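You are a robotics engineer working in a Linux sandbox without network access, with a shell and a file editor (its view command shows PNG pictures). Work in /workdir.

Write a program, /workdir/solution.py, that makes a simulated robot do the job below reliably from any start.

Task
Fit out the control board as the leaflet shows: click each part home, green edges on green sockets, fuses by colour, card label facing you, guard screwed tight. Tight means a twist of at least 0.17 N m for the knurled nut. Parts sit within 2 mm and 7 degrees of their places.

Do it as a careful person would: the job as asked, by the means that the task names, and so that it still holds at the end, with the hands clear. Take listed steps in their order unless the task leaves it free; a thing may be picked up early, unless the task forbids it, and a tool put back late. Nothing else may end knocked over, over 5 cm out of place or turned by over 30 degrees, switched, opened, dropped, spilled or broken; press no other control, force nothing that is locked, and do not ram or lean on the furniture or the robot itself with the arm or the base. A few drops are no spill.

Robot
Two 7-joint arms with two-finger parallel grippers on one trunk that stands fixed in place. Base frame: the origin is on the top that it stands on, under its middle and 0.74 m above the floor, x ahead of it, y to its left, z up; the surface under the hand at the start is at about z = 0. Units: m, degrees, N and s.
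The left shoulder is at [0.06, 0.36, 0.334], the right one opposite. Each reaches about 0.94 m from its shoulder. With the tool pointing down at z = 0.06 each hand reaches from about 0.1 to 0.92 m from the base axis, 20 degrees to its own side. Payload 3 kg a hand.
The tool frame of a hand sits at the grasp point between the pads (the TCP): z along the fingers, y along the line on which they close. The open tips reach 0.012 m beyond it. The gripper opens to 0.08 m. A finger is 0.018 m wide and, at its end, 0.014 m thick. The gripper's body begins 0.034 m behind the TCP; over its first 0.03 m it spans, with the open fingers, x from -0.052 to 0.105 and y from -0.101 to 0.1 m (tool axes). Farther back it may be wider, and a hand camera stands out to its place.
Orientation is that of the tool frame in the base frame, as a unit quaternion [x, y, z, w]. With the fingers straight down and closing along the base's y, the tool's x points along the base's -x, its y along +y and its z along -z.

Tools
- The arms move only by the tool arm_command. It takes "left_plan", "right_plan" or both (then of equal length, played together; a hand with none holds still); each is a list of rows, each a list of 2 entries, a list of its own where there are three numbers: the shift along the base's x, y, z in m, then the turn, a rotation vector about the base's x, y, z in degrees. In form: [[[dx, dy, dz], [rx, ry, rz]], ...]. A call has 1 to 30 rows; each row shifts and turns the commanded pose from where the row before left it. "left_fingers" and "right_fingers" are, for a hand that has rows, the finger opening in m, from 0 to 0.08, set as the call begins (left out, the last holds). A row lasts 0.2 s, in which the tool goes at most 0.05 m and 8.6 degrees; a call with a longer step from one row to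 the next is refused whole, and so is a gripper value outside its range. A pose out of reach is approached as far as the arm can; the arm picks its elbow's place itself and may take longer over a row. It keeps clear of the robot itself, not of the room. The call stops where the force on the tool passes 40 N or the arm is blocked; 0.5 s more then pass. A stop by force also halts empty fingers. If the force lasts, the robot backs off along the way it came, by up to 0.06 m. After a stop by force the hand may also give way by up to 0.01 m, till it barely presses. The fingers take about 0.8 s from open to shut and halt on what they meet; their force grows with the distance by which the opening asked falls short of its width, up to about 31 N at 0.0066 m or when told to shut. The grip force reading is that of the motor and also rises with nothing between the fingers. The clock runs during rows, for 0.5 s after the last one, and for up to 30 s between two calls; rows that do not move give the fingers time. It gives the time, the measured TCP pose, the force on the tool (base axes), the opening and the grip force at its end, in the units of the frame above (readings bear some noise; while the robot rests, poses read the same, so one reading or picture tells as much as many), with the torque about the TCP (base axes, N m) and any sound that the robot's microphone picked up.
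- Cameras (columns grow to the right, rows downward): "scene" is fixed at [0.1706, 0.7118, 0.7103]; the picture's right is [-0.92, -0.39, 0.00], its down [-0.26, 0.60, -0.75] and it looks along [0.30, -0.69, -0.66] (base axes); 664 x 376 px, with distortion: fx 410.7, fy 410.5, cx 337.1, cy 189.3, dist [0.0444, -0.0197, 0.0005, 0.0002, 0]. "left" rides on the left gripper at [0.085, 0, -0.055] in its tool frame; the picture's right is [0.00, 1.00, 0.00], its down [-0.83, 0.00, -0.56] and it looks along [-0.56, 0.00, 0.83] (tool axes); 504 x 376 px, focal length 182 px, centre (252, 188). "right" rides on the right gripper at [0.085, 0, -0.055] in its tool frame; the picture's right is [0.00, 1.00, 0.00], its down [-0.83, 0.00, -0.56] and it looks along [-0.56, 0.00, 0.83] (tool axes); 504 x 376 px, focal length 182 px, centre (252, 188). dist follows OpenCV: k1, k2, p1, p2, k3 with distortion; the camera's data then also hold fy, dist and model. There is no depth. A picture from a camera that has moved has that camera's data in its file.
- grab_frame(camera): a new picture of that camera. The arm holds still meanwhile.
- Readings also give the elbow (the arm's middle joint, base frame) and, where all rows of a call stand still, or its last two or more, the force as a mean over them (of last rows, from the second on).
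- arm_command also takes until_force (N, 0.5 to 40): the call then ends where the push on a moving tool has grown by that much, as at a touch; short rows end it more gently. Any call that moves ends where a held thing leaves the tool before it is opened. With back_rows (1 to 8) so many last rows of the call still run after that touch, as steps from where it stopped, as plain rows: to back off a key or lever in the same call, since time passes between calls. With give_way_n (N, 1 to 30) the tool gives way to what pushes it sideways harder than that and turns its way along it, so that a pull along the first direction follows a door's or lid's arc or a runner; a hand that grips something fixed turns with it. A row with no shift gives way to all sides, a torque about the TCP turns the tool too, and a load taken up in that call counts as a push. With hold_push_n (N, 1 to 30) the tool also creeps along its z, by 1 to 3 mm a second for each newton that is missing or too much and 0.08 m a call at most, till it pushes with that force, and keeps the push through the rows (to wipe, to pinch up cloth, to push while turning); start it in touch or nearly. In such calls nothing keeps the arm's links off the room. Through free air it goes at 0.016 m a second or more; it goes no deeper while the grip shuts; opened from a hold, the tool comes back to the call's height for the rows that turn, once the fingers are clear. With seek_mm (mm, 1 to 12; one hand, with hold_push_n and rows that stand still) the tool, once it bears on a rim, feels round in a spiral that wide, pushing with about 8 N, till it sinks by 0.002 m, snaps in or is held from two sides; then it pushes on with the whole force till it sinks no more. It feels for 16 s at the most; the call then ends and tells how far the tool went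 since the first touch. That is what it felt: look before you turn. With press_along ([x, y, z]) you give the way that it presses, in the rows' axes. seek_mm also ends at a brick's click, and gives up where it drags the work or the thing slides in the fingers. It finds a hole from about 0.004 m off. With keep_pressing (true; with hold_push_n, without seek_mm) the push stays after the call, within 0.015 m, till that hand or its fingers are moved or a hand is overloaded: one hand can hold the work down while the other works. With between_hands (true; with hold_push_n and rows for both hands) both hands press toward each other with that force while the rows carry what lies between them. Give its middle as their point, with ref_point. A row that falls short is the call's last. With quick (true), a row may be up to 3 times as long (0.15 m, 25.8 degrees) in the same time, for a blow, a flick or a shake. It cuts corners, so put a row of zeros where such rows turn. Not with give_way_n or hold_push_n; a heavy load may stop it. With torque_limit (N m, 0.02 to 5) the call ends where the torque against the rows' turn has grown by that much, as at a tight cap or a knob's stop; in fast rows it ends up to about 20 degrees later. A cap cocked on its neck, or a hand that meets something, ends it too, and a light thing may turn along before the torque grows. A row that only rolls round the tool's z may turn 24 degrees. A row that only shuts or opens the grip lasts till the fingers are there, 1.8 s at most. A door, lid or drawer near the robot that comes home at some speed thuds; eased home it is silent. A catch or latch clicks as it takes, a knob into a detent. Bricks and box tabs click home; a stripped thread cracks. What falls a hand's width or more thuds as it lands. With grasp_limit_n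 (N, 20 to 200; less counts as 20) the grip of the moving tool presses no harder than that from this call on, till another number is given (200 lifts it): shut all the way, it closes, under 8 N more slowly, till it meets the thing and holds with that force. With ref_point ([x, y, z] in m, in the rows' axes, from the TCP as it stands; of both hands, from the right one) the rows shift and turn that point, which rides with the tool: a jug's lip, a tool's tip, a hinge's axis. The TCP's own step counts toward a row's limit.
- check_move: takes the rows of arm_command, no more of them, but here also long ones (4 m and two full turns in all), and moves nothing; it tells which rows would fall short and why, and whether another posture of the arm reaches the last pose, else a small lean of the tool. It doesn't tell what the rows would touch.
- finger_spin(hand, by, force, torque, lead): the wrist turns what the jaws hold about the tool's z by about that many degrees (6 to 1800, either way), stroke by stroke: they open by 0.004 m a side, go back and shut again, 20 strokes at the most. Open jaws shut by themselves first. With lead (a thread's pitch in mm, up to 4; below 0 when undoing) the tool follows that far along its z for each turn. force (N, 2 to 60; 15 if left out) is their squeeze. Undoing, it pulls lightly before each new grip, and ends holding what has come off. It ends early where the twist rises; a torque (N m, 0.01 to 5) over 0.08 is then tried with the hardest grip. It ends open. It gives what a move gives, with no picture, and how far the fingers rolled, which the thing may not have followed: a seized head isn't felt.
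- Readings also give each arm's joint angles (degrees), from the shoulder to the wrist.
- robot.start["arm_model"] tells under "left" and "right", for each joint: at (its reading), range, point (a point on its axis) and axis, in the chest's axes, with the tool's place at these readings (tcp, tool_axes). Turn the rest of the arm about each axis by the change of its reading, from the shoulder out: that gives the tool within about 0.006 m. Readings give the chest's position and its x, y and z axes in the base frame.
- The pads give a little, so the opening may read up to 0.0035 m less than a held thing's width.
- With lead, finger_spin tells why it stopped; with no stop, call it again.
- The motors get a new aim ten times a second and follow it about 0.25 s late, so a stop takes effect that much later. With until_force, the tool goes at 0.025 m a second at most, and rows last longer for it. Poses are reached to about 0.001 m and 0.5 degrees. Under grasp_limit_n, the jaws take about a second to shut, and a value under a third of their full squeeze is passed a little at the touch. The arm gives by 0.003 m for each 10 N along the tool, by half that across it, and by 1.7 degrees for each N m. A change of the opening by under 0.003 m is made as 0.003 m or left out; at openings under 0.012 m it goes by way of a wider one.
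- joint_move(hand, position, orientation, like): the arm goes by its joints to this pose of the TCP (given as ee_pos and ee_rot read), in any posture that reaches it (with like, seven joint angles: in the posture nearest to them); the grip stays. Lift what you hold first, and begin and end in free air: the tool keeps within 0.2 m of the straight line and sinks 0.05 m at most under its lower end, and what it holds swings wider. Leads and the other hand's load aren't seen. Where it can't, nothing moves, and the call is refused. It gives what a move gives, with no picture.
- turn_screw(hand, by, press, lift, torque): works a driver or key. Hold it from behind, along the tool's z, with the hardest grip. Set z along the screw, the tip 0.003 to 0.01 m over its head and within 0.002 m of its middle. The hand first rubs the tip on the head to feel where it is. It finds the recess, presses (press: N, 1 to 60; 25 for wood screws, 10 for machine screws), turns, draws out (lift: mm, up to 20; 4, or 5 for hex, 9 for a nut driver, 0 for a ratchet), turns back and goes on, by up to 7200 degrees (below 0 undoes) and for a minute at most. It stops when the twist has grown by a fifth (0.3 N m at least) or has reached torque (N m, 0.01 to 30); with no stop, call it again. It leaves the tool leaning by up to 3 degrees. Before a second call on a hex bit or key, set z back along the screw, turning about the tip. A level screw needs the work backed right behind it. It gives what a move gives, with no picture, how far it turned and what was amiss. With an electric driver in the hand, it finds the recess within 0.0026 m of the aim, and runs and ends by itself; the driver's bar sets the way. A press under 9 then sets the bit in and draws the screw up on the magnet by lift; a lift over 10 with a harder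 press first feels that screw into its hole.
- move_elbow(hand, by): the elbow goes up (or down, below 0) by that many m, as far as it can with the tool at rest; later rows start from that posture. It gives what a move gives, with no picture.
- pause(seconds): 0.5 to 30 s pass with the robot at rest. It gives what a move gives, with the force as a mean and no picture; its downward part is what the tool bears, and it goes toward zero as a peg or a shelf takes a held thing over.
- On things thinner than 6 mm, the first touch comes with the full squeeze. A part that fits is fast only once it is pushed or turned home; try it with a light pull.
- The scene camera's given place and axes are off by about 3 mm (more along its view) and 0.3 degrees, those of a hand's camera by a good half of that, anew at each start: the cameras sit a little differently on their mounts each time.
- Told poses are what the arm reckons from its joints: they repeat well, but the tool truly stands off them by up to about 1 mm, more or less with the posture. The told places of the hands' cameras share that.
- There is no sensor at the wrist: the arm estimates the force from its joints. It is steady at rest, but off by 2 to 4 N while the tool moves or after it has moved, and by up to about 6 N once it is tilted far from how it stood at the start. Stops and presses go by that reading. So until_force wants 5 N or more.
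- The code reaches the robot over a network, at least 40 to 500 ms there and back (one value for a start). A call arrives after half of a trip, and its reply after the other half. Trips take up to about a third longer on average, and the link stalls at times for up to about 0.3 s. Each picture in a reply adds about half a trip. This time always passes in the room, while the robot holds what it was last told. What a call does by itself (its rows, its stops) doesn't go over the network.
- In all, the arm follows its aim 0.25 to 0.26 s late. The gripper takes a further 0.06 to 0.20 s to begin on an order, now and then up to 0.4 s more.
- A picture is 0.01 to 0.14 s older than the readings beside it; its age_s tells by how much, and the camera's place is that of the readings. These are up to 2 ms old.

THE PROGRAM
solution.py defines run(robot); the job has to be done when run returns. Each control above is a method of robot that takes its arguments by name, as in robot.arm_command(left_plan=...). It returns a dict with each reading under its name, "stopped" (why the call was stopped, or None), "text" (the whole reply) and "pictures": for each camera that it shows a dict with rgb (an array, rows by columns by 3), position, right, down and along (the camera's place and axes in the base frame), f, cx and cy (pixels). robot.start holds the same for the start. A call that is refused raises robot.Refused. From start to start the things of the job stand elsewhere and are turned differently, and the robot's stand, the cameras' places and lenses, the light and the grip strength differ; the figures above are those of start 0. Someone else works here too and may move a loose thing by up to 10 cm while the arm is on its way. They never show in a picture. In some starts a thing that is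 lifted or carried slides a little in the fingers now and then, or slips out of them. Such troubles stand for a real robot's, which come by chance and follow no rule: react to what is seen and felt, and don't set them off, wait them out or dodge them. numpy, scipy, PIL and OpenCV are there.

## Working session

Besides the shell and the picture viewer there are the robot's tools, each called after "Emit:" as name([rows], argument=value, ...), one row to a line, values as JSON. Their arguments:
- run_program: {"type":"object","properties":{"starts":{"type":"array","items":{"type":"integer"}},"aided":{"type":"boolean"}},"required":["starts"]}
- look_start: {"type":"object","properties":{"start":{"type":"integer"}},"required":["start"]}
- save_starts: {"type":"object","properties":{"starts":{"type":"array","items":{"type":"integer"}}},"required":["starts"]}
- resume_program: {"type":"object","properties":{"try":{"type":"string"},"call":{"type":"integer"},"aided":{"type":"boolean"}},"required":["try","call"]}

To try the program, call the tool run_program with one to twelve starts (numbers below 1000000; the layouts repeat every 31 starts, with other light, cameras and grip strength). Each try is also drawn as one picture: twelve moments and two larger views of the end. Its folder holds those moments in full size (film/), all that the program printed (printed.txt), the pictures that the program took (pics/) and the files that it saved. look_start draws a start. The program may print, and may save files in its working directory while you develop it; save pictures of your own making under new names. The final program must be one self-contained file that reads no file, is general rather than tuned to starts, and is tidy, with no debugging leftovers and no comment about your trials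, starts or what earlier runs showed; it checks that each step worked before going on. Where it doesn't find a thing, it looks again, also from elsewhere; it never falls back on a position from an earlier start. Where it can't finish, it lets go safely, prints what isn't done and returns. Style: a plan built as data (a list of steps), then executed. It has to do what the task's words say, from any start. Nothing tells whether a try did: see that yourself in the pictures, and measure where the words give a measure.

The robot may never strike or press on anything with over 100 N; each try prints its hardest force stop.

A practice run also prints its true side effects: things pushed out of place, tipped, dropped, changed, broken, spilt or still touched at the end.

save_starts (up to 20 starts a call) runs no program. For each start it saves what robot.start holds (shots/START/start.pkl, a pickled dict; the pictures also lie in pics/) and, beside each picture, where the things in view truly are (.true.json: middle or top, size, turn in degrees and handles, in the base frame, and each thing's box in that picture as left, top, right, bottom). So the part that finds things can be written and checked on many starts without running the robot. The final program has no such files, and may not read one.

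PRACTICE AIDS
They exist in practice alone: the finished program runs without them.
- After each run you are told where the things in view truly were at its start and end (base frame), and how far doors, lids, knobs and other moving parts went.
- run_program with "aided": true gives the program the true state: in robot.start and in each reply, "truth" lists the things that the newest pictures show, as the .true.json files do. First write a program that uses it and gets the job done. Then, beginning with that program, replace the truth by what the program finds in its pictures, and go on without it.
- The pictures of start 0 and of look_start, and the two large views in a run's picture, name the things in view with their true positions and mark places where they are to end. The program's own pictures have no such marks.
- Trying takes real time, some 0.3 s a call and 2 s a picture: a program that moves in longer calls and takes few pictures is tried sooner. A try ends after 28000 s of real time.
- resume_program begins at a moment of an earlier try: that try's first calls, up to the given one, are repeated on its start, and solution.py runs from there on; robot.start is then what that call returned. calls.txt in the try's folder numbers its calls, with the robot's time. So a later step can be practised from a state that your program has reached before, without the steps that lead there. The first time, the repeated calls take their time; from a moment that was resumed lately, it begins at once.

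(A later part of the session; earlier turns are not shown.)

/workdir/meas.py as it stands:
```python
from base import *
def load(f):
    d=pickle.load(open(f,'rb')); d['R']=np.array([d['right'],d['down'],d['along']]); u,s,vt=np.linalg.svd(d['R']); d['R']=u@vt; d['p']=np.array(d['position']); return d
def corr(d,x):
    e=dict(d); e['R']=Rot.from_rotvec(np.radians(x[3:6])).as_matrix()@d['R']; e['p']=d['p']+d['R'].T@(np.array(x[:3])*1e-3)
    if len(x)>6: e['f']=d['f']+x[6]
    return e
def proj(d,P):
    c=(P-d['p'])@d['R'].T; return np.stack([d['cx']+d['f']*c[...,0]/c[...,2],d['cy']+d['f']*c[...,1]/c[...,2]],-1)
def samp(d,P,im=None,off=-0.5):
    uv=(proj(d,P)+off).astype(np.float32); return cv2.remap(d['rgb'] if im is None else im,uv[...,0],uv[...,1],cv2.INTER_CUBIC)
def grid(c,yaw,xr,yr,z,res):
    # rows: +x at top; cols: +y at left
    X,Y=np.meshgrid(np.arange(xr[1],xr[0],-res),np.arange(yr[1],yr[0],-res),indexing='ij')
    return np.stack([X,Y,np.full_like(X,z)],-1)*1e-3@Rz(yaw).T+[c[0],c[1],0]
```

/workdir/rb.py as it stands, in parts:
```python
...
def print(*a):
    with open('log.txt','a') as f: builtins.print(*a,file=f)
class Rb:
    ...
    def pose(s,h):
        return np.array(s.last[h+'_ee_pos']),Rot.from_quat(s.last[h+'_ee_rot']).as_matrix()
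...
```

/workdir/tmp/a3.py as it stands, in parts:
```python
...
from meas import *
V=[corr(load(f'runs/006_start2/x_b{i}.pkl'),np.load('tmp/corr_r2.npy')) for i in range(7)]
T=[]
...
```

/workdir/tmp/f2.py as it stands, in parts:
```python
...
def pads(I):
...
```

```bash
mkdir -p /workdir/src; cd /workdir; cat > src/a_math.py <<'EOF'
"""Fits out the control board: drivers, fuses, wireless module, memory card, guard and nuts."""
import itertools
from dataclasses import dataclass, field

import cv2
import numpy as np
from scipy.spatial.transform import Rotation

MM = 0.001


# ---------------------------------------------------------------- frames

def _rotation(i, j, degrees):
    a = np.radians(np.asarray(degrees, float))
    R = np.zeros(a.shape + (3, 3))
    R[..., 3 - i - j, 3 - i - j] = 1
    R[..., i, i] = R[..., j, j] = np.cos(a)
    R[..., j, i] = np.sin(a)
    R[..., i, j] = -np.sin(a)
    return R


def Rx(degrees):
    return _rotation(1, 2, degrees)


def Ry(degrees):
    return _rotation(2, 0, degrees)


def Rz(degrees):
    return _rotation(0, 1, degrees)


def turn_between(R0, R1):
    """The rotation vector, in degrees and base axes, that takes R0 to R1."""
    return Rotation.from_matrix(R1 @ R0.T).as_rotvec(degrees=True)


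def turn_by(vector):
    return Rotation.from_rotvec(vector, degrees=True).as_matrix()


def norm(vector):
    return float(np.linalg.norm(vector))


class Pose:
    """A rigid frame: position p in metres and axes R."""

    def __init__(self, p=(0, 0, 0), R=np.eye(3)):
        self.p = np.array(p, float)
        self.R = np.array(R, float)

    def __matmul__(self, other):
        if isinstance(other, Pose):
            return Pose(self.p + self.R @ other.p, self.R @ other.R)
        return np.asarray(other) @ self.R.T + self.p

    def inverse(self):
        return Pose(-self.R.T @ self.p, self.R.T)

    def shifted(self, shift):
        return Pose(self.p + shift, self.R)

    def raised(self, by):
        return self.shifted((0, 0, by))

    def backed(self, by):
        return self.shifted(-by * self.R[:, 2])

    def turned(self, R):
        return Pose(self.p, R @ self.R)


def at(x, y, z, R=np.eye(3)):
    """A pose whose position is given in millimetres."""
    return Pose(np.array([x, y, z]) * MM, R)


DOWN = np.diag([-1.0, 1.0, -1.0])
EOF
cat > src/b_render.py <<'EOF'


# ---------------------------------------------------------------- meshes and model fitting

COLOURS = {                                   # as seen on a top face, over the table's own colour
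    'table': (1.0, 1.0, 1.0), 'red': (1.05, 0.25, 0.27), 'black': (0.22, 0.22, 0.24), 'green': (0.33, 0.95, 0.38),
    'blue': (0.30, 0.45, 1.25), 'yellow': (1.55, 1.35, 0.35), 'brass': (1.10, 0.72, 0.22), 'white': (1.5, 1.5, 1.5),
    'steel': (1.15, 1.15, 1.15), 'teal': (0.15, 0.80, 0.75), 'navy': (0.20, 0.28, 0.85), 'slot': (0.2, 0.2, 0.2),
    'pad': (0.4, 0.4, 0.4), 'label': (1.4, 1.4, 1.4), 'pin': (1.2, 0.95, 0.45), 'grey': (1.0, 1.0, 1.0)}
MATERIALS = list(COLOURS)
FACINGS = np.vstack([np.eye(3), -np.eye(3)])


class Mesh:
    """Convex quads, each with a label for its material and for the way it faces."""

    def __init__(self, quads, labels):
        self.quads, self.labels = quads, labels

    def __add__(self, other):
        return Mesh(np.vstack([self.quads, other.quads]), np.r_[self.labels, other.labels])

    def placed(self, pose):
        return Mesh(pose @ self.quads, self.labels)

    @property
    def normals(self):
        q = self.quads
        n = np.cross(q[:, 2] - q[:, 0], q[:, 3] - q[:, 1])
        return n / np.linalg.norm(n, axis=1, keepdims=True)


def joined(*meshes):
    return sum(meshes[1:], meshes[0])


def faces(material, quads):
    mesh = Mesh(np.array(quads, float) * MM, None)
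    mesh.labels = 6 * MATERIALS.index(material) + np.argmax(mesh.normals @ FACINGS.T + 1e-6 * np.arange(6), axis=1)
    return mesh


def walls(outline, z0, z1):
    return [[(*a, z0), (*b, z0), (*b, z1), (*a, z1)] for a, b in zip(outline, np.roll(outline, -1, 0))]


def rectangle(x, y, long_x, long_y):
    return np.array([[-1, -1], [1, -1], [1, 1], [-1, 1]]) * [long_x / 2, long_y / 2] + [x, y]


def circle(x, y, diameter, sides=12):
    a = np.arange(sides) * 2 * np.pi / sides
    return np.stack([np.cos(a), np.sin(a)], 1) * diameter / 2 + [x, y]


def box(material, x, y, long_x, long_y, z0, z1):
    outline = rectangle(x, y, long_x, long_y)
    lids = [[(*c, z1) for c in outline], [(*c, z0) for c in outline[::-1]]]
    return faces(material, walls(outline, z0, z1) + lids)


def tube(material, outer, inner, z0, z1, lining=None):
    """A prism with a hole through it."""
    rings = list(zip(outer, np.roll(outer, -1, 0), np.roll(inner, -1, 0), inner))
    lids = [[(*c, z1) for c in ring] for ring in rings] + [[(*c, z0) for c in ring[::-1]] for ring in rings]
    return faces(material, walls(outer, z0, z1) + lids) + faces(lining or material, walls(inner[::-1], z0, z1))


def rod(material, x, y, diameter, z0, z1, sides=8):
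    outline = circle(x, y, diameter, sides)
    top = [[(*c, z1) for c in outline[[0, i, i + 1, i + 2]]] for i in range(1, sides - 2, 2)]
    return faces(material, walls(outline, z0, z1) + top)


class View:
    """A hand camera's picture, with the camera's place corrected by the shift of its mount."""

    def __init__(self, picture, mount=(0, 0, 0), white=None):
        u, _, vt = np.linalg.svd([picture['right'], picture['down'], picture['along']])
        self.R = u @ vt
        self.p = np.array(picture['position']) + self.R.T @ mount
        self.f, self.centre = picture['f'], np.array([picture['cx'], picture['cy']])
        rgb = picture['rgb'].astype(np.float32)
        self.white = np.median(rgb[:240:4, ::4], (0, 1)) if white is None else white
        self.image = rgb / self.white
        self.size = np.array(rgb.shape[1::-1])

    def project(self, points):
        c = (points - self.p) @ self.R.T
        return self.centre + self.f * c[..., :2] / np.maximum(c[..., 2:], 1e-3)

    def point_at(self, pixels, z):
        """Where the rays through these pixels meet the level z."""
        xy = (np.asarray(pixels) - self.centre) / self.f
        rays = np.concatenate([xy, np.ones_like(xy[..., :1])], -1) @ self.R
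        return self.p + rays * (z - self.p[2]) / np.minimum(rays[..., 2:], -1e-3)

    def window(self, mesh, margin):
        pixels = self.project(mesh.quads.reshape(-1, 3))
        low = np.clip(np.floor(pixels.min(0)) - margin, 0, self.size).astype(int)
        high = np.clip(np.ceil(pixels.max(0)) + margin, 0, self.size).astype(int)
        return low, high

    def crop(self, window):
        (u0, v0), (u1, v1) = window
        return self.image[v0:v1, u0:u1]

    def render(self, mesh, window, fine=1):
        """The label of the nearest face at each sample of the window; 0 where there is none."""
        low, high = window
        size = (high - low) * fine
        xs, ys = [((low[i] + (np.arange(size[i]) + 0.5) / fine - self.centre[i]) / self.f).astype(np.float32)
                  for i in (0, 1)]
        V = (mesh.quads - self.p) @ self.R.T
        normals = np.cross(V[:, 2] - V[:, 0], V[:, 3] - V[:, 1])
        offsets = (normals * V[:, 0]).sum(1) - 1e-18
        planes = np.concatenate([np.cross(np.roll(V, -1, 1), V), (normals / offsets[:, None])[:, None]], 1)
        planes = planes.astype(np.float32)
        pixels = (self.project(mesh.quads) - low) * fine
        first = np.clip(pixels.min(1), 0, size).astype(int)
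        last = np.clip(pixels.max(1) + 1, 0, size).astype(int)
        labels = np.zeros(size[::-1], np.int32)
        nearness = np.zeros(size[::-1], np.float32)
        for i in np.flatnonzero((offsets < 0) & (last > first).all(1)):
            rows, columns = slice(first[i, 1], last[i, 1]), slice(first[i, 0], last[i, 0])
            a = planes[i, :, :, None]
            t = (a[:, 0] * xs[columns])[:, None] + (a[:, 1] * ys[rows] + a[:, 2])[:, :, None]
            hit = (t[:4].min(0) >= 0) & (t[4] > nearness[rows, columns])
            np.copyto(nearness[rows, columns], t[4], where=hit)
            np.copyto(labels[rows, columns], mesh.labels[i], where=hit)
        return labels


def expected_colours(mesh):
    """The colour that each label should show, darker the less its faces look upward."""
    colours = np.repeat(np.array(list(COLOURS.values()), np.float32), 6, axis=0)
    shade = np.ones(len(colours), np.float32)
    shade[mesh.labels] = 0.72 + 0.28 * mesh.normals[:, 2]
    return colours * shade[:, None]


def blurred(image, sigma):
    return cv2.GaussianBlur(image, (0, 0), sigma) if sigma else image


def shrunk(image, fine):
    return cv2.resize(image, (image.shape[1] // fine, image.shape[0] // fine), interpolation=cv2.INTER_AREA)


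def grown(mask, pixels):
    kernel = cv2.getStructuringElement(cv2.MORPH_ELLIPSE, (2 * pixels + 1,) * 2)
    return cv2.dilate(mask.astype(np.uint8), kernel) > 0


OPPONENT = np.array([[0.35, 0.35, 0.35], [0.7, -0.7, 0], [0.4, 0.4, -0.8]], np.float32)
LENS_BLUR = 0.7


class Comparison:
    """One picture against a model of what it shows, edge by edge, with the model's colours fitted to it."""

    def __init__(self, view, mesh, scale, fine, ignore=None, ground=None):
        self.view, self.scale, self.fine, self.ground = view, scale, fine, ground
        self.window = view.window(mesh, int(4 + 3 * scale))
        self.usable = (self.window[1] - self.window[0]).min() > 4
        if not self.usable:
            return
        self.seen = self.edges(view.crop(self.window) @ OPPONENT.T, 0)
        labels = view.render(mesh, self.window, fine)
        self.mask = grown(labels[::fine, ::fine] > 0, int(2 + 1.5 * scale))
        if ignore is not None:
            self.mask &= ~grown(view.render(ignore, self.window) > 0, int(2 + scale))
        self.usable = self.mask.sum() > 30
        if self.usable:
            self.fit_colours(mesh, labels)

    def edges(self, image, lens):
        image = blurred(image, np.hypot(self.scale, lens))
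        return image - blurred(image, 2.0 + 1.5 * self.scale)

    def fit_colours(self, mesh, labels):
        self.colours = expected_colours(mesh)
        if self.ground is not None:
            self.colours[0] = COLOURS[self.ground]
        self.colours = self.colours @ OPPONENT.T
        shown = np.flatnonzero(np.bincount(labels.ravel()))
        basis = np.stack([self.edges(shrunk((labels == k).astype(np.float32), self.fine), LENS_BLUR)[self.mask]
                          for k in shown], 1)
        seen, prior = self.seen[self.mask], self.colours[shown]
        guess = basis @ prior
        gain = np.clip((guess * seen).sum() / ((guess * guess).sum() + 1e-9), 0.5, 1.5)
        prior, self.weights = prior * gain, np.ones(len(seen), np.float32)
        energy = (basis * basis).sum(0)
        stiffness = 0.15 * energy + 0.01 * energy.mean()
        for _ in range(2):
            weighted = basis.T * self.weights
            change = np.linalg.solve(weighted @ basis + np.diag(stiffness), weighted @ (seen - basis @ prior))
            self.residual = seen - basis @ (prior + change)
            errors = (self.residual ** 2).sum(1)
            self.noise = errors.mean() + 1e-9
            self.weights = 1 / (1 + errors / (3 * self.noise))
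        self.colours[shown] = prior + change
        self.energy = (seen ** 2).sum()
        self.explained = self.energy - errors.sum() - stiffness @ (change ** 2).sum(1)

    def predicted(self, mesh):
        image = np.take(self.colours, self.view.render(mesh, self.window, self.fine), axis=0)
        return self.edges(shrunk(image, self.fine), LENS_BLUR)[self.mask]


def fit_model(views, build, spread, steps, scales=(2.0, 1.2, 0.6, 0.6), fine=3, ignore=None, ground=None):
    """Finds the offsets x at which the mesh build(x) lies on the pictures.

    spread tells how far each offset is expected to go, and steps moves it by about half a pixel.
    Returns x, the share of the edges around the model that it explains, and their amount."""
    x, steps = np.zeros(len(spread)), np.diag(steps)
    share = amount = 0.0
    for scale in scales:
        sampling = min(fine, 2) if scale > 1 else fine
        compared = [Comparison(view, build(x), scale, sampling, ignore and ignore(view), ground) for view in views]
        compared = [c for c in compared if c.usable]
        if not compared:
            return x, 0.0, 0.0
        H = np.diag(1 / np.square(spread))
        g = -H @ x
        for c in compared:
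            J = np.stack([(c.predicted(build(x + s)) - c.predicted(build(x - s))).ravel() / (2 * s.sum()) for s in steps])
            weighted = J * np.repeat(c.weights, 3) / (c.noise * 6 * (1 + scale ** 2))
            H, g = H + weighted @ J.T, g + weighted @ c.residual.ravel()
        change = np.linalg.solve(H, g)
        x = x + 1.2 * change / max(1, np.abs(change / steps.diagonal()).max() / (3 + 3 * scale))
        amount = sum(c.explained for c in compared)
        share = amount / sum(c.energy for c in compared)
    return x, share, amount


def mount_shift(pictures):
    """How far a hand's camera sits off its told place, in its own axes, from where it sees the open pads."""
    grey = np.max([picture['rgb'].mean(2) for picture in pictures], 0).astype(np.float32)
    kernel = np.ones((21, 21), np.uint8)
    middles = []
    for left in (125, 299):
        patch = cv2.resize(grey[222:302, left:left + 80], None, fx=4, fy=4)
        dark = (patch < np.percentile(patch, [15, 50]).mean()).astype(np.uint8)
        _, blobs, stats, _ = cv2.connectedComponentsWithStats(cv2.morphologyEx(dark, cv2.MORPH_OPEN, kernel))
        dark = (blobs == 1 + np.argmax(stats[1:, 4])).astype(np.uint8)
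        rim = (2 * patch < cv2.erode(patch, kernel) + cv2.dilate(patch, kernel)) & (cv2.dilate(dark, kernel) > 0)
        rows, columns = np.nonzero(rim | (cv2.erode(dark, kernel[:13, :13]) > 0))
        middles.append([left + (columns.mean() + 0.5) / 4, 222 + (rows.mean() + 0.5) / 4])
    first = pictures[0]
    rays = (np.array(middles) - [first['cx'], first['cy']]) / first['f']
    seen = np.r_[rays.mean(0), 1] * PAD_SPAN / (rays[1, 0] - rays[0, 0])
    return np.clip(PAD_MIDDLE - seen, -6 * MM, 6 * MM)


PAD_SPAN = 90 * MM                                      # between the open pads' middles
PAD_MIDDLE = np.array([0.0, 38.1, 94.5]) * MM           # their mean place in the camera's axes
EOF
cat > src/c_models.py <<'EOF'
EOF
cat > dev.py <<'EOF'
import pickle,glob,time,sys,json
for _f in sorted(glob.glob('/workdir/src/[a-z]_*.py')): exec(compile(open(_f).read(),_f,'exec'))
np.set_printoptions(precision=3,suppress=True,linewidth=170)
def pk(f): return pickle.load(open(f,'rb'))
_M={}
def mount(s,c):
    if (s,c) not in _M: _M[s,c]=mount_shift([pk(f'/workdir/sv/{s}/x_s{k}{c}.pkl') for k in range(4)])
    return _M[s,c]
def white(s,c): return np.median([View(pk(f'/workdir/sv/{s}/x_s{k}{c}.pkl')).white for k in (1,2)],0)
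def side(view,mesh,zoom=4,margin=8,fit=True,win=None):
    w=win or view.window(mesh,margin)
    if (w[1]-w[0]).min()<3: return np.zeros((10,10,3),np.uint8)
    L=view.render(mesh,w,zoom); col=expected_colours(mesh)
    a=cv2.resize(view.crop(w),None,fx=zoom,fy=zoom,interpolation=cv2.INTER_CUBIC); b=col[L]
    e=(L//6!=np.roll(L//6,1,0))|(L//6!=np.roll(L//6,1,1)); o=a.copy(); o[e]=o[e]*0.3+np.array([1.4,0,1.4])
    return [np.clip(x*140,0,255).astype(np.uint8)[:,:,::-1] for x in (a,o,b)]
def sheet(ims,cols,name='/workdir/tmp/m.png'):
    H=max(i.shape[0] for i in ims); W=max(i.shape[1] for i in ims); rows=(len(ims)+cols-1)//cols
    out=np.zeros((H*rows,W*cols,3),np.uint8)
    for k,i in enumerate(ims): out[k//cols*H:k//cols*H+i.shape[0],k%cols*W:k%cols*W+i.shape[1]]=i
    cv2.imwrite(name,out); print(out.shape)
EOF
cat > tmp/o1.py <<'EOF'
exec(open('/workdir/dev.py').read())
from meas import grid
print(mount(2,'r')*1e3,mount(2,'l')*1e3, np.load('tmp/corr_r2.npy'))
V=[View(pk(f'runs/006_start2/x_b{i}.pkl'),mount(2,'r'),white(2,'r')) for i in range(7)]
c=(0.3433,-0.0098); out=[]
for z in (23,14):
    G=grid(c,0,(-100,45),(-125,125),z,0.18)
    I=[cv2.remap(v.image,*(v.project(G)-.5).astype(np.float32).transpose(2,0,1),cv2.INTER_CUBIC) for v in V]
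    im=np.clip(np.median(I,0)*140,0,255).astype(np.uint8)
    for v in range(-120,121,10):
        u=int((125-v)/0.18); cv2.line(im,(u,0),(u,8),(255,255,0)); cv2.putText(im,str(v),(u-10,22),0,0.4,(255,255,0))
    for v in range(-100,45,10):
        u=int((45-v)/0.18); cv2.line(im,(0,u),(8,u),(255,255,0)); cv2.putText(im,str(v),(10,u+4),0,0.4,(255,255,0))
    out.append(im[:,:,::-1])
sheet(out,1)
EOF
PYTHONPATH=. python tmp/o1.py
```

```text
Traceback (most recent call last):
  File "/workdir/tmp/o1.py", line 1, in <module>
    exec(open('/workdir/dev.py').read())
    ~~~~^^^^^^^^^^^^^^^^^^^^^^^^^^^^^^^^
  File "<string>", line 2, in <module>
  File "/workdir/src/a_math.py", line 5, in <module>
    import cv2
ModuleNotFoundError: No module named 'cv2'
```

View /workdir/tmp/m.png

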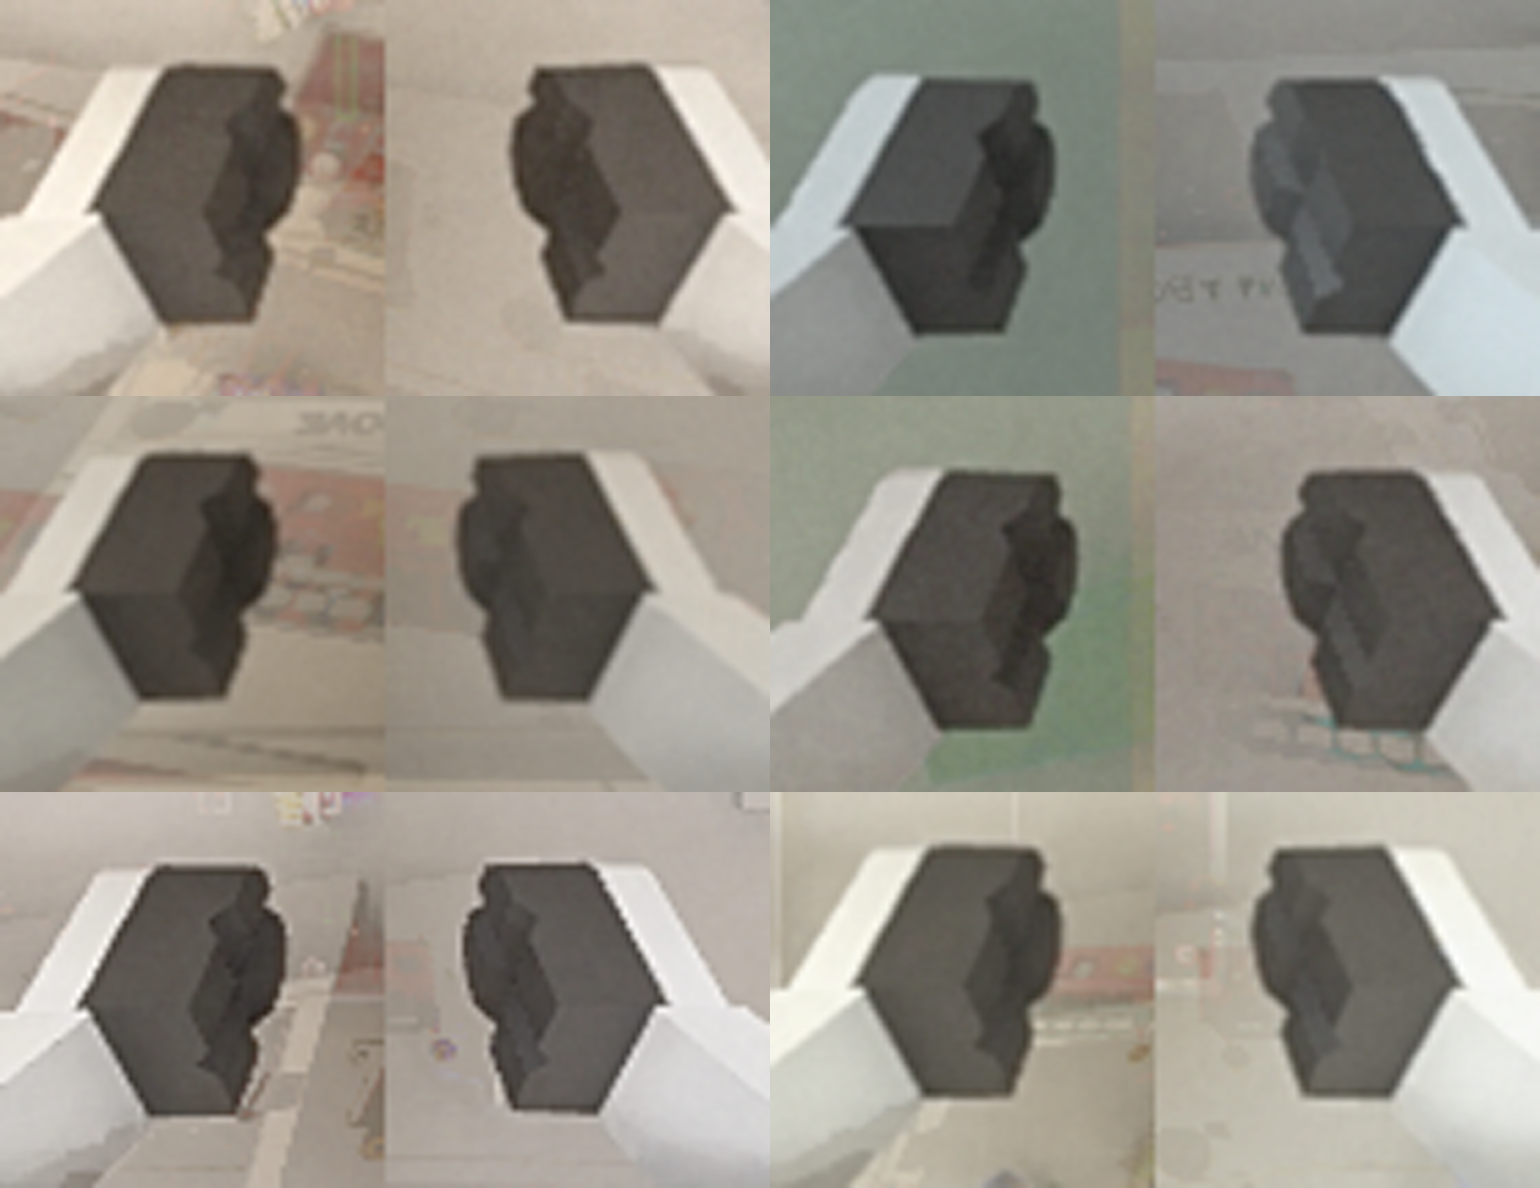

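```bash
cd /workdir; sed -i '1a sys.path.insert(0,"/workdir")' dev.py; python tmp/o1.py
```

```text
[-2.0113  1.1682 -2.1528] [-2.0851 -0.0372 -0.1936] [-2.1875  1.2077 -6.2249  0.1333  0.0633  0.0324]
(1612, 1389, 3)
```

View /workdir/tmp/m.png

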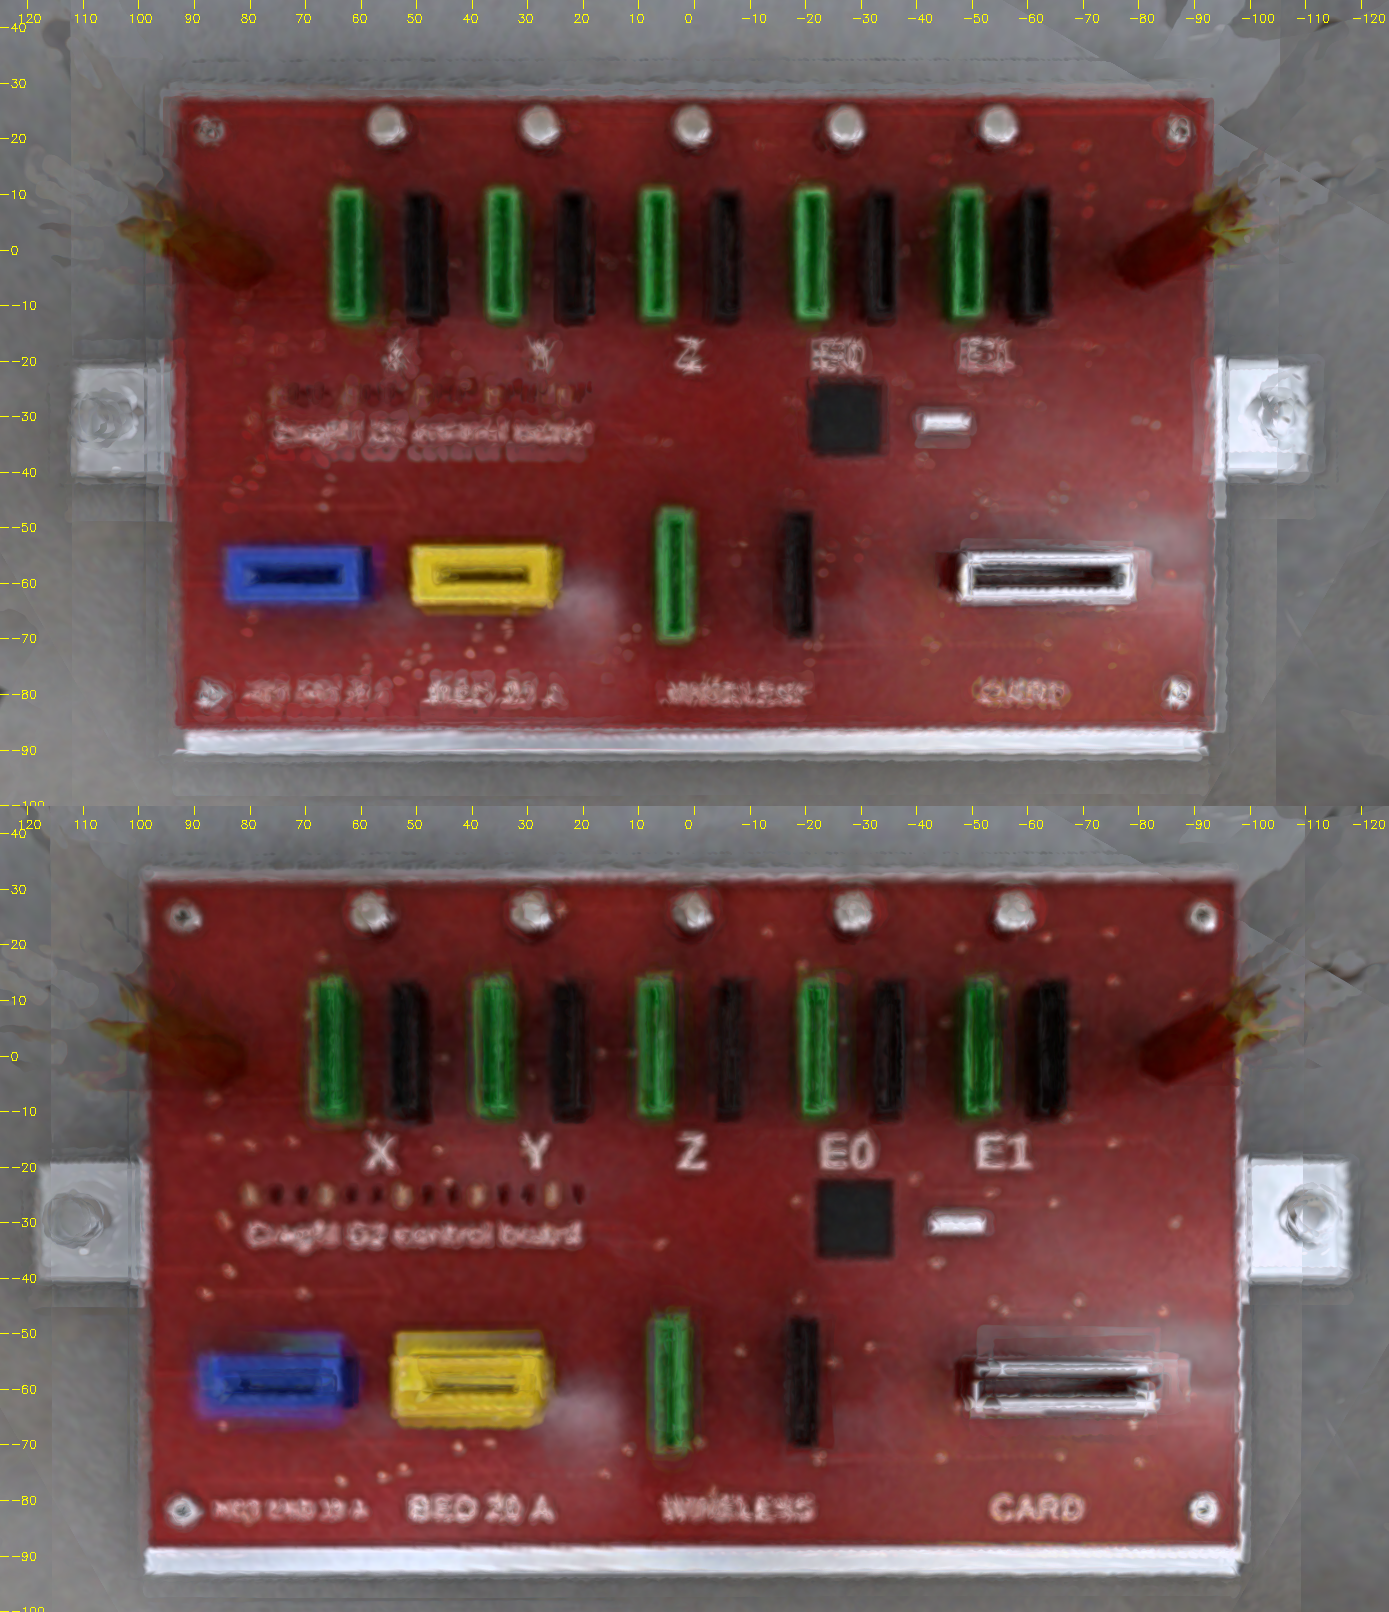

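```bash
cd /workdir; cat > tmp/joint.py <<'EOF'
exec(open('/workdir/dev.py').read())
def joint(model,P,free,items,its=(1.2,0.7,0.6,0.6),fine=3,pstd=3.0):
    """items: dicts with view, pose(x)->fn(mesh)->mesh, x, spread, steps, ignore, ground"""
    P0=dict(P)
    for sc in its:
        n=len(free); Hs=np.eye(n)/pstd**2; gs=-Hs@np.array([P[k]-P0[k] for k in free]); keep=[]; sh=[]
        M0=model(P); Mp=[(model({**P,k:P[k]+.3}),model({**P,k:P[k]-.3})) for k in free]
        for it in items:
            m=len(it['x']); H=np.zeros((n+m,n+m)); g=np.zeros(n+m); H[n:,n:]=np.diag(1/np.square(it['spread'])); g[n:]=-H[n:,n:]@it['x']
            for vi,v in enumerate(it['views']):
                b=lambda M,x:it['build'](M,x,vi)
                c=Comparison(v,b(M0,it['x']),sc,fine,it['ignore'](v) if it.get('ignore') else None,it.get('ground'))
                if not c.usable: continue
                J=[(c.predicted(b(a,it['x']))-c.predicted(b(d,it['x']))).ravel()/.6 for a,d in Mp]
                for i,s in enumerate(np.diag(it['steps'])):
                    J.append((c.predicted(b(M0,it['x']+s))-c.predicted(b(M0,it['x']-s))).ravel()/(2*s.sum()) if it.get('uses',lambda i,vi:True)(i,vi) else 0*J[0])
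                J=np.array(J); W=J*np.repeat(c.weights,3)/(c.noise*6*(1+sc**2)); H+=W@J.T; g+=W@c.residual.ravel(); sh.append(c.explained/c.energy); it.setdefault('C',{})[vi]=c
            K=np.linalg.inv(H[n:,n:]); Hs+=H[:n,:n]-H[:n,n:]@K@H[n:,:n]; gs+=g[:n]-H[:n,n:]@K@g[n:]; keep.append((K,H[n:,:n],g[n:]))
        d=np.clip(np.linalg.solve(Hs,gs),-1.5,1.5)
        for k,e in zip(free,d): P[k]+=e
        for it,(K,B,g) in zip(items,keep): it['x']=it['x']+np.clip(K@(g-B@d),-5*np.array(it['steps']),5*np.array(it['steps']))
        print(sc,'share %.3f'%np.mean(sh),'maxstep %.2f'%abs(d).max(),flush=True)
    print({k:round(float(P[k]),2) for k in free})
    return P
def colour_report(items):
    A={}
    for it in items:
        for vi,c in it['C'].items():
            m=it['build'](it['M'],it['x'],vi); L=c.view.render(m,c.window,2); cnt=np.bincount(L.ravel()); ex=expected_colours(m); base=np.repeat(np.array(list(COLOURS.values())),6,0)
            col=c.colours@np.linalg.inv(OPPONENT.T); col=col-col[0]+(1 if not it.get('ground') else np.array(COLOURS[it['ground']]))
            for k in np.flatnonzero(cnt>60)[1:]: A.setdefault(MATERIALS[k//6]+('^' if ex[k,0]/base[k,0]>.88 else '|'),[]).append(col[k])
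    for k in sorted(A): print(k,np.median(A[k],0).round(2),np.std(A[k],0).round(2),len(A[k]))
def fingers(view,op=0.08):
    T=Pose(view.p,view.R.T)@Pose([0.085,0,-0.055],np.array([[0,1,0],[-0.827,0,-0.562],[-0.562,0,0.827]]).T).inverse()
    o=op*500
    return joined(*[box('pad',0,s*(o+7),18,14,-7,12)+box('white',0,s*(o+17),21,24,-36,-7) for s in(-1,1)],box('white',0,0,64,200,-90,-34)).placed(T)
EOF
cat > tmp/fb.py <<'EOF'
exec(open('/workdir/tmp/joint.py').read())
def socket(mat,x,y,lx,ly,ix,iy,z0,z1): return tube(mat,rectangle(x,y,lx,ly),rectangle(x,y,ix,iy),z0,z1)+box('slot',x,y,ix,iy,z0,z0+1)
def model(P):
    globals().update(P)
    m=[box('white',plx,0,pll,plw,0,plz),box('red',bx,0,bl,bw,zb-1.6,zb),box('black',chx,chy,chs,chs,zb,zb+1.4),box('white',crx,cry,4,10,zb,zb+3.5)]
    for i in range(-2,3):
        m+=[socket('green',0,i*pitch+pair/2,sl,sw,sl-2*st,sw-2*st,zb,zs),socket('black',0,i*pitch-pair/2,sl,sw,sl-2*st,sw-2*st,zb,zs),rod('steel',cpx,i*pitch,cpd,zb,cpz)]
    m+=[socket('green',wx,wy+wp/2,wl,sw,wl-2*st,sw-2*st,zb,zs),socket('black',wx,wy-wp/2,wl,sw,wl-2*st,sw-2*st,zb,zs)]
    m+=[socket('blue',fx,fb,fw,fl,fiw,fil,zb,zf),socket('yellow',fx,fy,fw,fl,fiw,fil,zb,zf),socket('white',cx_,cy_,cw,cl,ciw,cil,zb,zc)]
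    for s in(-1,1): m+=[rod('brass',px,s*py,pd,zb,pz,6),rod('steel',px,s*py,5,pz,pz2),box('white',plx,s*(plw/2+10),22,20,0,plz)]
    return joined(*m)
P=dict(plx=-29,pll=128,plw=204,plz=3,bx=-28.5,bl=120,bw=197,zb=14,chx=-29,chy=-29,chs=14,crx=-30.5,cry=-47.5,pitch=28,pair=12.7,sl=24,sw=6.2,st=1.5,zs=23,cpx=24,cpd=6.5,cpz=20,
 wx=-58.5,wy=-8,wp=22.86,wl=24,fx=-58.5,fb=72,fy=38.5,fw=10.5,fl=25,fiw=3,fil=16,zf=23,cx_=-58.5,cy_=-65,cw=9.5,cl=32,ciw=4.5,cil=27,zc=28,px=0,py=85,pd=9,pz=46,pz2=63)
if __name__=='__main__':
  items=[]
  for s in [2,5,6,9,10,13,15,17,18,20,21,22,24,26,28,29]:
    V=[View(pk(f'sv/{s}/x_{n}.pkl'),mount(s,'l'),white(s,'l')) for n in('bl','b0l','b1l')]
    im=V[0].image; r=((im[...,0]>1.8*im[...,1])&(im[...,0]>1.6*im[...,2])).astype(np.uint8); r[240:]=0
    v,u=np.nonzero(r); W=V[0].point_at(np.c_[u,v]+.5,0.014); c=np.percentile(W,[0.5,99.5],axis=0).mean(0)+[0.0285,0,-0.014]
    M=model(P); x,sh,_=fit_model(V,lambda x:M.placed(Pose(c+[x[0]*MM,x[1]*MM,0],Rz(x[2]))),[10,10,2],[.5,.5,.4],scales=(3,2,1.2,.7),fine=2,ignore=fingers)
    c=c+[x[0]*MM,x[1]*MM,0]; print(s,c,x,sh)
    items.append(dict(views=V,x=np.zeros(11),spread=[5,5]+[.5]*9,steps=[.4]*11,ignore=fingers,uses=lambda i,vi:i<2 or (i-2)//3==vi,build=lambda M,x,vi,c=c:M.placed(Pose(c+MM*(np.r_[x[:2],0]+x[2+3*vi:5+3*vi])))))
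  t=time.time(); P=joint(model,P,list(P),items[:10],its=(1.0,.6),fine=2); print(time.time()-t)
  pickle.dump(P,open('tmp/PB.pkl','wb'))
  M=model(P); it=items[0]; sheet(sum([side(v,it['build'](M,it['x'],i),2)[:2] for i,v in enumerate(it['views'])],[]),2)
EOF
time python tmp/fb.py
```

```text
2 [ 0.343 -0.009  0.   ] [-0.412 -0.578 -0.046] 0.46719775
5 [ 0.343 -0.009  0.   ] [-0.728 -0.672 -0.096] 0.446561
6 [0.343 0.191 0.   ] [-0.656 -0.411  0.093] 0.49976984
9 [0.343 0.091 0.   ] [-0.087 -0.707 -0.166] 0.42648122
10 [0.343 0.09  0.   ] [-0.406 -0.652  0.178] 0.50144094
13 [0.343 0.191 0.   ] [-0.631 -0.747 -0.297] 0.41997617
15 [ 0.343 -0.009  0.   ] [-0.597 -0.976 -0.11 ] 0.44654357
17 [0.293 0.04  0.   ] [-0.406 -1.026 -0.331] 0.4666006
18 [ 0.343 -0.009  0.   ] [-0.411 -0.565 -0.153] 0.5142886
20 [ 0.343 -0.01   0.   ] [-0.107 -0.374 -0.119] 0.46349072
21 [0.343 0.09  0.   ] [-0.61  -0.329 -0.21 ] 0.46488234
22 [0.343 0.19  0.   ] [-0.355 -0.574 -0.103] 0.4355917
24 [ 0.343 -0.01   0.   ] [-0.415 -0.593 -0.093] 0.50022763
26 [0.343 0.071 0.   ] [-0.24  -2.356 -0.26 ] 0.11316171
28 [0.342 0.141 0.   ] [-0.216 -0.432 -0.147] 0.51208097
29 [ 0.343 -0.01   0.   ] [-0.365 -0.409 -0.05 ] 0.53828496
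1.0 share 0.515 maxstep 1.50
0.6 share 0.524 maxstep 1.39
{'plx': -29.79, 'pll': 130.75, 'plw': 204.16, 'plz': 4.17, 'bx': -28.45, 'bl': 120.14, 'bw': 197.02, 'zb': 14.11, 'chx': -29.33, 'chy': -29.29, 'chs': 13.82, 'crx': -30.54, 'cry': -47.41, 'pitch': 28.29, 'pair': 12.71, 'sl': 23.49, 'sw': 5.64, 'st': 1.72, 'zs': 22.51, 'cpx': 24.03, 'cpd': 6.93, 'cpz': 19.5, 'wx': -58.63, 'wy': -8.09, 'wp': 23.03, 'wl': 23.8, 'fx': -58.68, 'fb': 72.51, 'fy': 38.28, 'fw': 9.89, 'fl': 24.28, 'fiw': 2.89, 'fil': 16.43, 'zf': 22.86, 'cx_': -58.72, 'cy_': -64.84, 'cw': 8.61, 'cl': 30.47, 'ciw': 4.49, 'cil': 29.89, 'zc': 27.63, 'px': -0.12, 'py': 85.37, 'pd': 10.05, 'pz': 45.91, 'pz2': 61.86}
44.26234316825867
(1542, 1044, 3)
real	0m59.924s
user	1m19.016s
sys	0m0.936s
```

View /workdir/tmp/m.png

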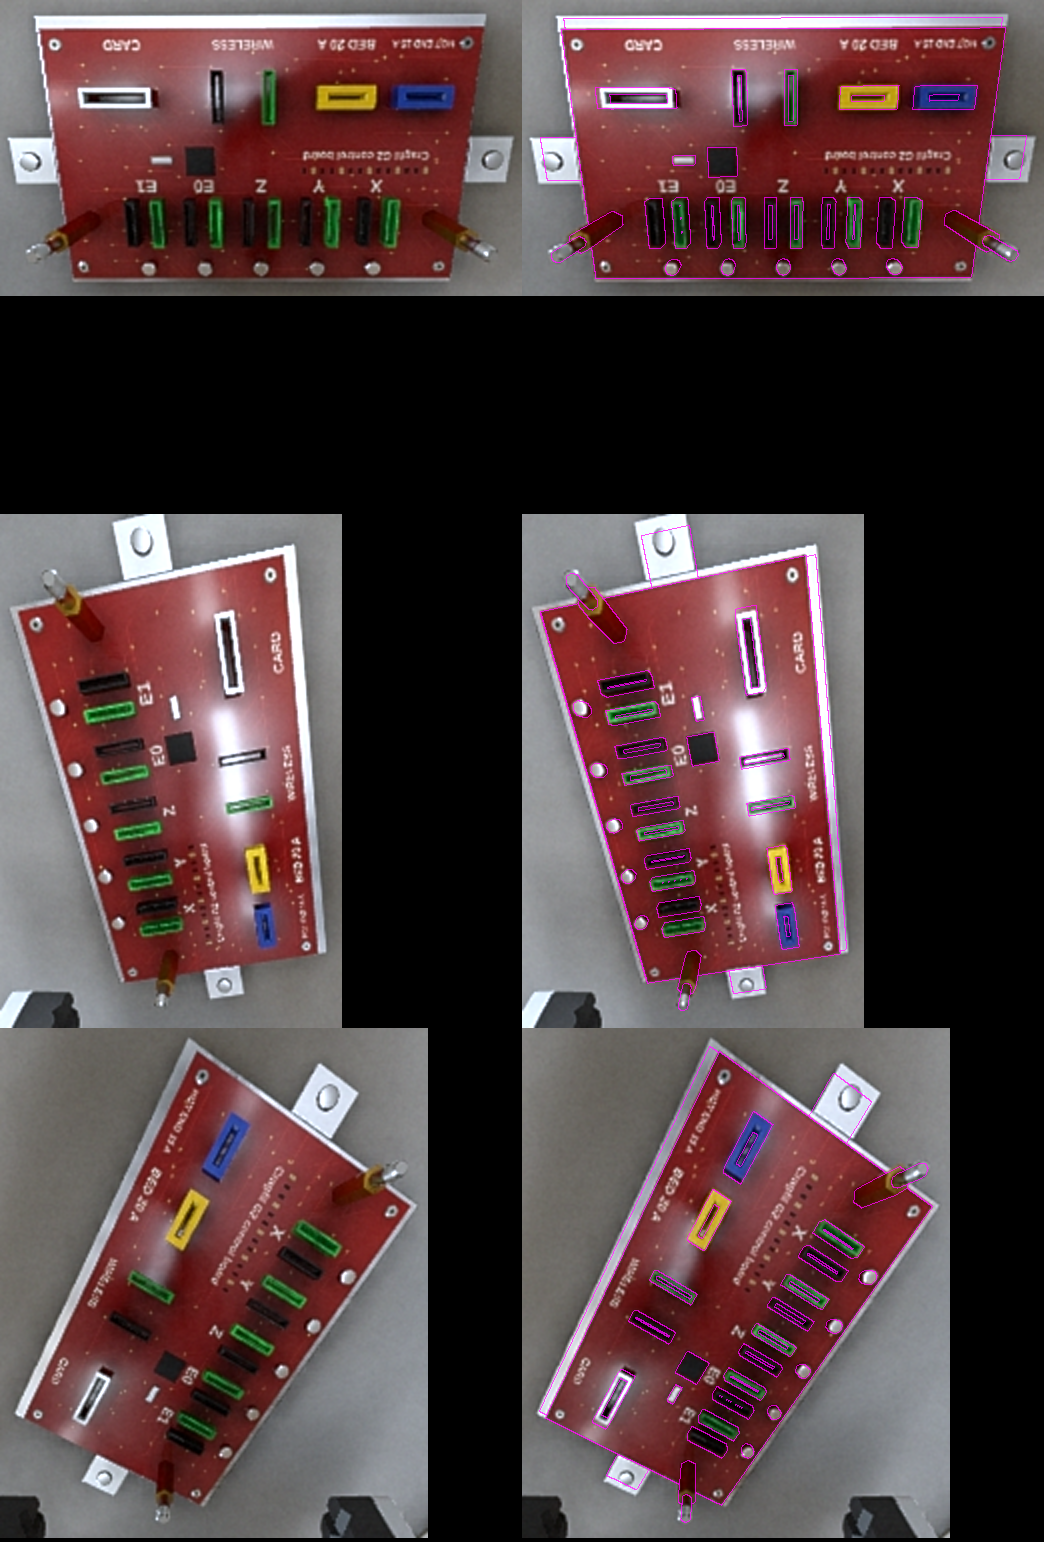

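```bash
cd /workdir; python - <<'EOF'
s=open('src/b_render.py').read()
s=s.replace("'grey': (1.0, 1.0, 1.0)}","'grey': (1.0, 1.0, 1.0),\n    'mirror': (0.8, 0.25, 0.15)}")
open('src/b_render.py','w').write(s)
s=open('tmp/fb.py').read()
s=s.replace("socket('white',cx_,cy_,cw,cl,ciw,cil,zb,zc)]","socket('mirror',cx_,cy_,cw,cl,ciw,cil,zb,zc-.2),tube('white',rectangle(cx_,cy_,cw,cl),rectangle(cx_,cy_,ciw,cil),zc-.2,zc)]")
s=s.replace("rod('brass',px,s*py,pd,zb,pz,6)","rod('mirror',px,s*py,pd,zb,pz-.2,6),rod('brass',px,s*py,pd,pz-.2,pz,6)")
s=s.replace("box('white',plx,s*(plw/2+10),22,20,0,plz)]","box('white',plx,s*(plw/2+tl/2),tw,tl,0,plz)]+[rod('steel',bx+t*scx,s*scy,5.5,zb,zb+2) for t in(-1,1)]")
s=s.replace("if __name__","P.update(pickle.load(open('tmp/PB.pkl','rb'))); P.update(tl=24,tw=24,scx=53.5,scy=92,cil=27,cl=31,plx=-30,pll=136,plw=210,plz=3)\nif __name__")
s=s.replace("24,26,28","24,28").replace("items[:10],its=(1.0,.6),fine=2","items,its=(1.5,1.0,.6,.6),fine=3").replace("'tmp/PB.pkl','wb'","'tmp/PB2.pkl','wb'").replace("print(s,c,x,sh)","")
s+="""  for it in items: it['M']=M; print(it['x'].round(1))
  colour_report(items)
"""
open('tmp/fb.py','w').write(s)
EOF
time python tmp/fb.py
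```

```text
1.5 share 0.661 maxstep 1.50
1.0 share 0.735 maxstep 0.66
0.6 share 0.678 maxstep 0.43
0.6 share 0.686 maxstep 0.64
{'plx': -28.98, 'pll': 135.35, 'plw': 210.84, 'plz': 2.79, 'bx': -28.45, 'bl': 120.65, 'bw': 197.21, 'zb': 14.35, 'chx': -29.58, 'chy': -29.21, 'chs': 13.79, 'crx': -30.74, 'cry': -47.26, 'pitch': 28.36, 'pair': 12.84, 'sl': 23.43, 'sw': 5.52, 'st': 1.67, 'zs': 21.94, 'cpx': 23.9, 'cpd': 7.24, 'cpz': 19.33, 'wx': -58.95, 'wy': -8.07, 'wp': 23.17, 'wl': 23.67, 'fx': -58.97, 'fb': 72.6, 'fy': 38.32, 'fw': 9.77, 'fl': 24.15, 'fiw': 2.79, 'fil': 16.68, 'zf': 22.98, 'cx_': -58.89, 'cy_': -62.77, 'cw': 8.2, 'cl': 30.48, 'ciw': 4.56, 'cil': 27.57, 'zc': 27.63, 'px': -0.43, 'py': 85.53, 'pd': 10.17, 'pz': 46.1, 'pz2': 61.81, 'tl': 22.19, 'tw': 22.91, 'scx': 53.3, 'scy': 91.55}
286.34073400497437
(1548, 1076, 3)
[-0.  -0.1  0.   0.4  0.1 -0.7 -0.5 -0.1  0.7  0.1  0.2]
[ 0.1  0.1 -0.2  0.5  0.1 -0.8 -0.3 -0.4  1.  -0.2 -0.3]
[-0.2 -0.3  0.2  0.1  0.  -0.6 -0.6 -0.3  0.5  0.5 -0.1]
[-0.1 -0.2 -0.1  0.3  0.4 -0.6 -0.9 -0.   0.8  0.6  0. ]
[ 0.  -0.1  0.2  0.1 -0.1 -0.2  0.1 -0.7  0.  -0.2 -0.5]
[-0.2 -0.2 -0.1  0.5  0.3 -0.8 -1.  -0.1  0.9  0.5  0.3]
[-0.1 -0.1 -0.   0.6  0.1 -0.8 -0.7 -0.2  0.8  0.1  0.1]
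[-0.1  0.   0.1  0.4 -0.2 -1.  -0.3 -0.5  0.9 -0.1 -0.4]
[ 0.  -0.   0.   0.2 -0.3 -0.4  0.2 -0.6  0.4 -0.3 -0.6]
[ 0.1  0.  -0.1  0.3  0.2 -0.3 -0.4 -0.2  0.5  0.2 -0.1]
[-0.1 -0.   0.   0.3  0.2 -0.7 -0.6 -0.3  0.7  0.2 -0.2]
[-0.1 -0.1 -0.1  0.4  0.1 -0.7 -0.7 -0.2  0.8  0.2 -0.3]
[-0.  -0.  -0.1  0.4  0.1 -0.3 -0.6 -0.3  0.4  0.2 -0.2]
[-0.1  0.  -0.2  0.2 -0.3 -0.5 -0.3 -1.2  0.6  0.1 -0.7]
[-0.   0.  -0.2  0.2  0.  -0.4 -0.1 -0.3  0.5 -0.  -0.4]
black^ [0.65 0.54 0.56] [0.09 0.12 0.13] 45
black| [0.52 0.41 0.42] [0.12 0.11 0.12] 135
blue^ [0.55 0.53 1.04] [0.14 0.2  0.21] 45
blue| [0.24 0.12 0.47] [0.2  0.25 0.27] 69
brass^ [1.13 0.99 0.68] [0.08 0.07 0.05] 45
green^ [0.96 1.38 0.98] [0.06 0.09 0.08] 45
green| [0.55 0.74 0.5 ] [0.12 0.13 0.13] 135
mirror| [0.73 0.41 0.37] [0.18 0.21 0.23] 172
red^ [1.03 0.6  0.61] [0.04 0.06 0.07] 45
slot^ [0.61 0.53 0.47] [0.09 0.12 0.13] 45
steel^ [1.4  1.47 1.53] [0.09 0.1  0.11] 45
steel| [0.83 0.76 0.75] [0.09 0.11 0.1 ] 135
white^ [1.68 1.78 1.91] [0.11 0.11 0.11] 45
white| [0.8  0.9  0.86] [0.08 0.1  0.1 ] 3
yellow^ [1.59 1.32 0.58] [0.2  0.22 0.19] 45
yellow| [1.01 0.77 0.24] [0.23 0.28 0.26] 57
real	5m6.531s
user	5m20.419s
sys	0m25.762s
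```

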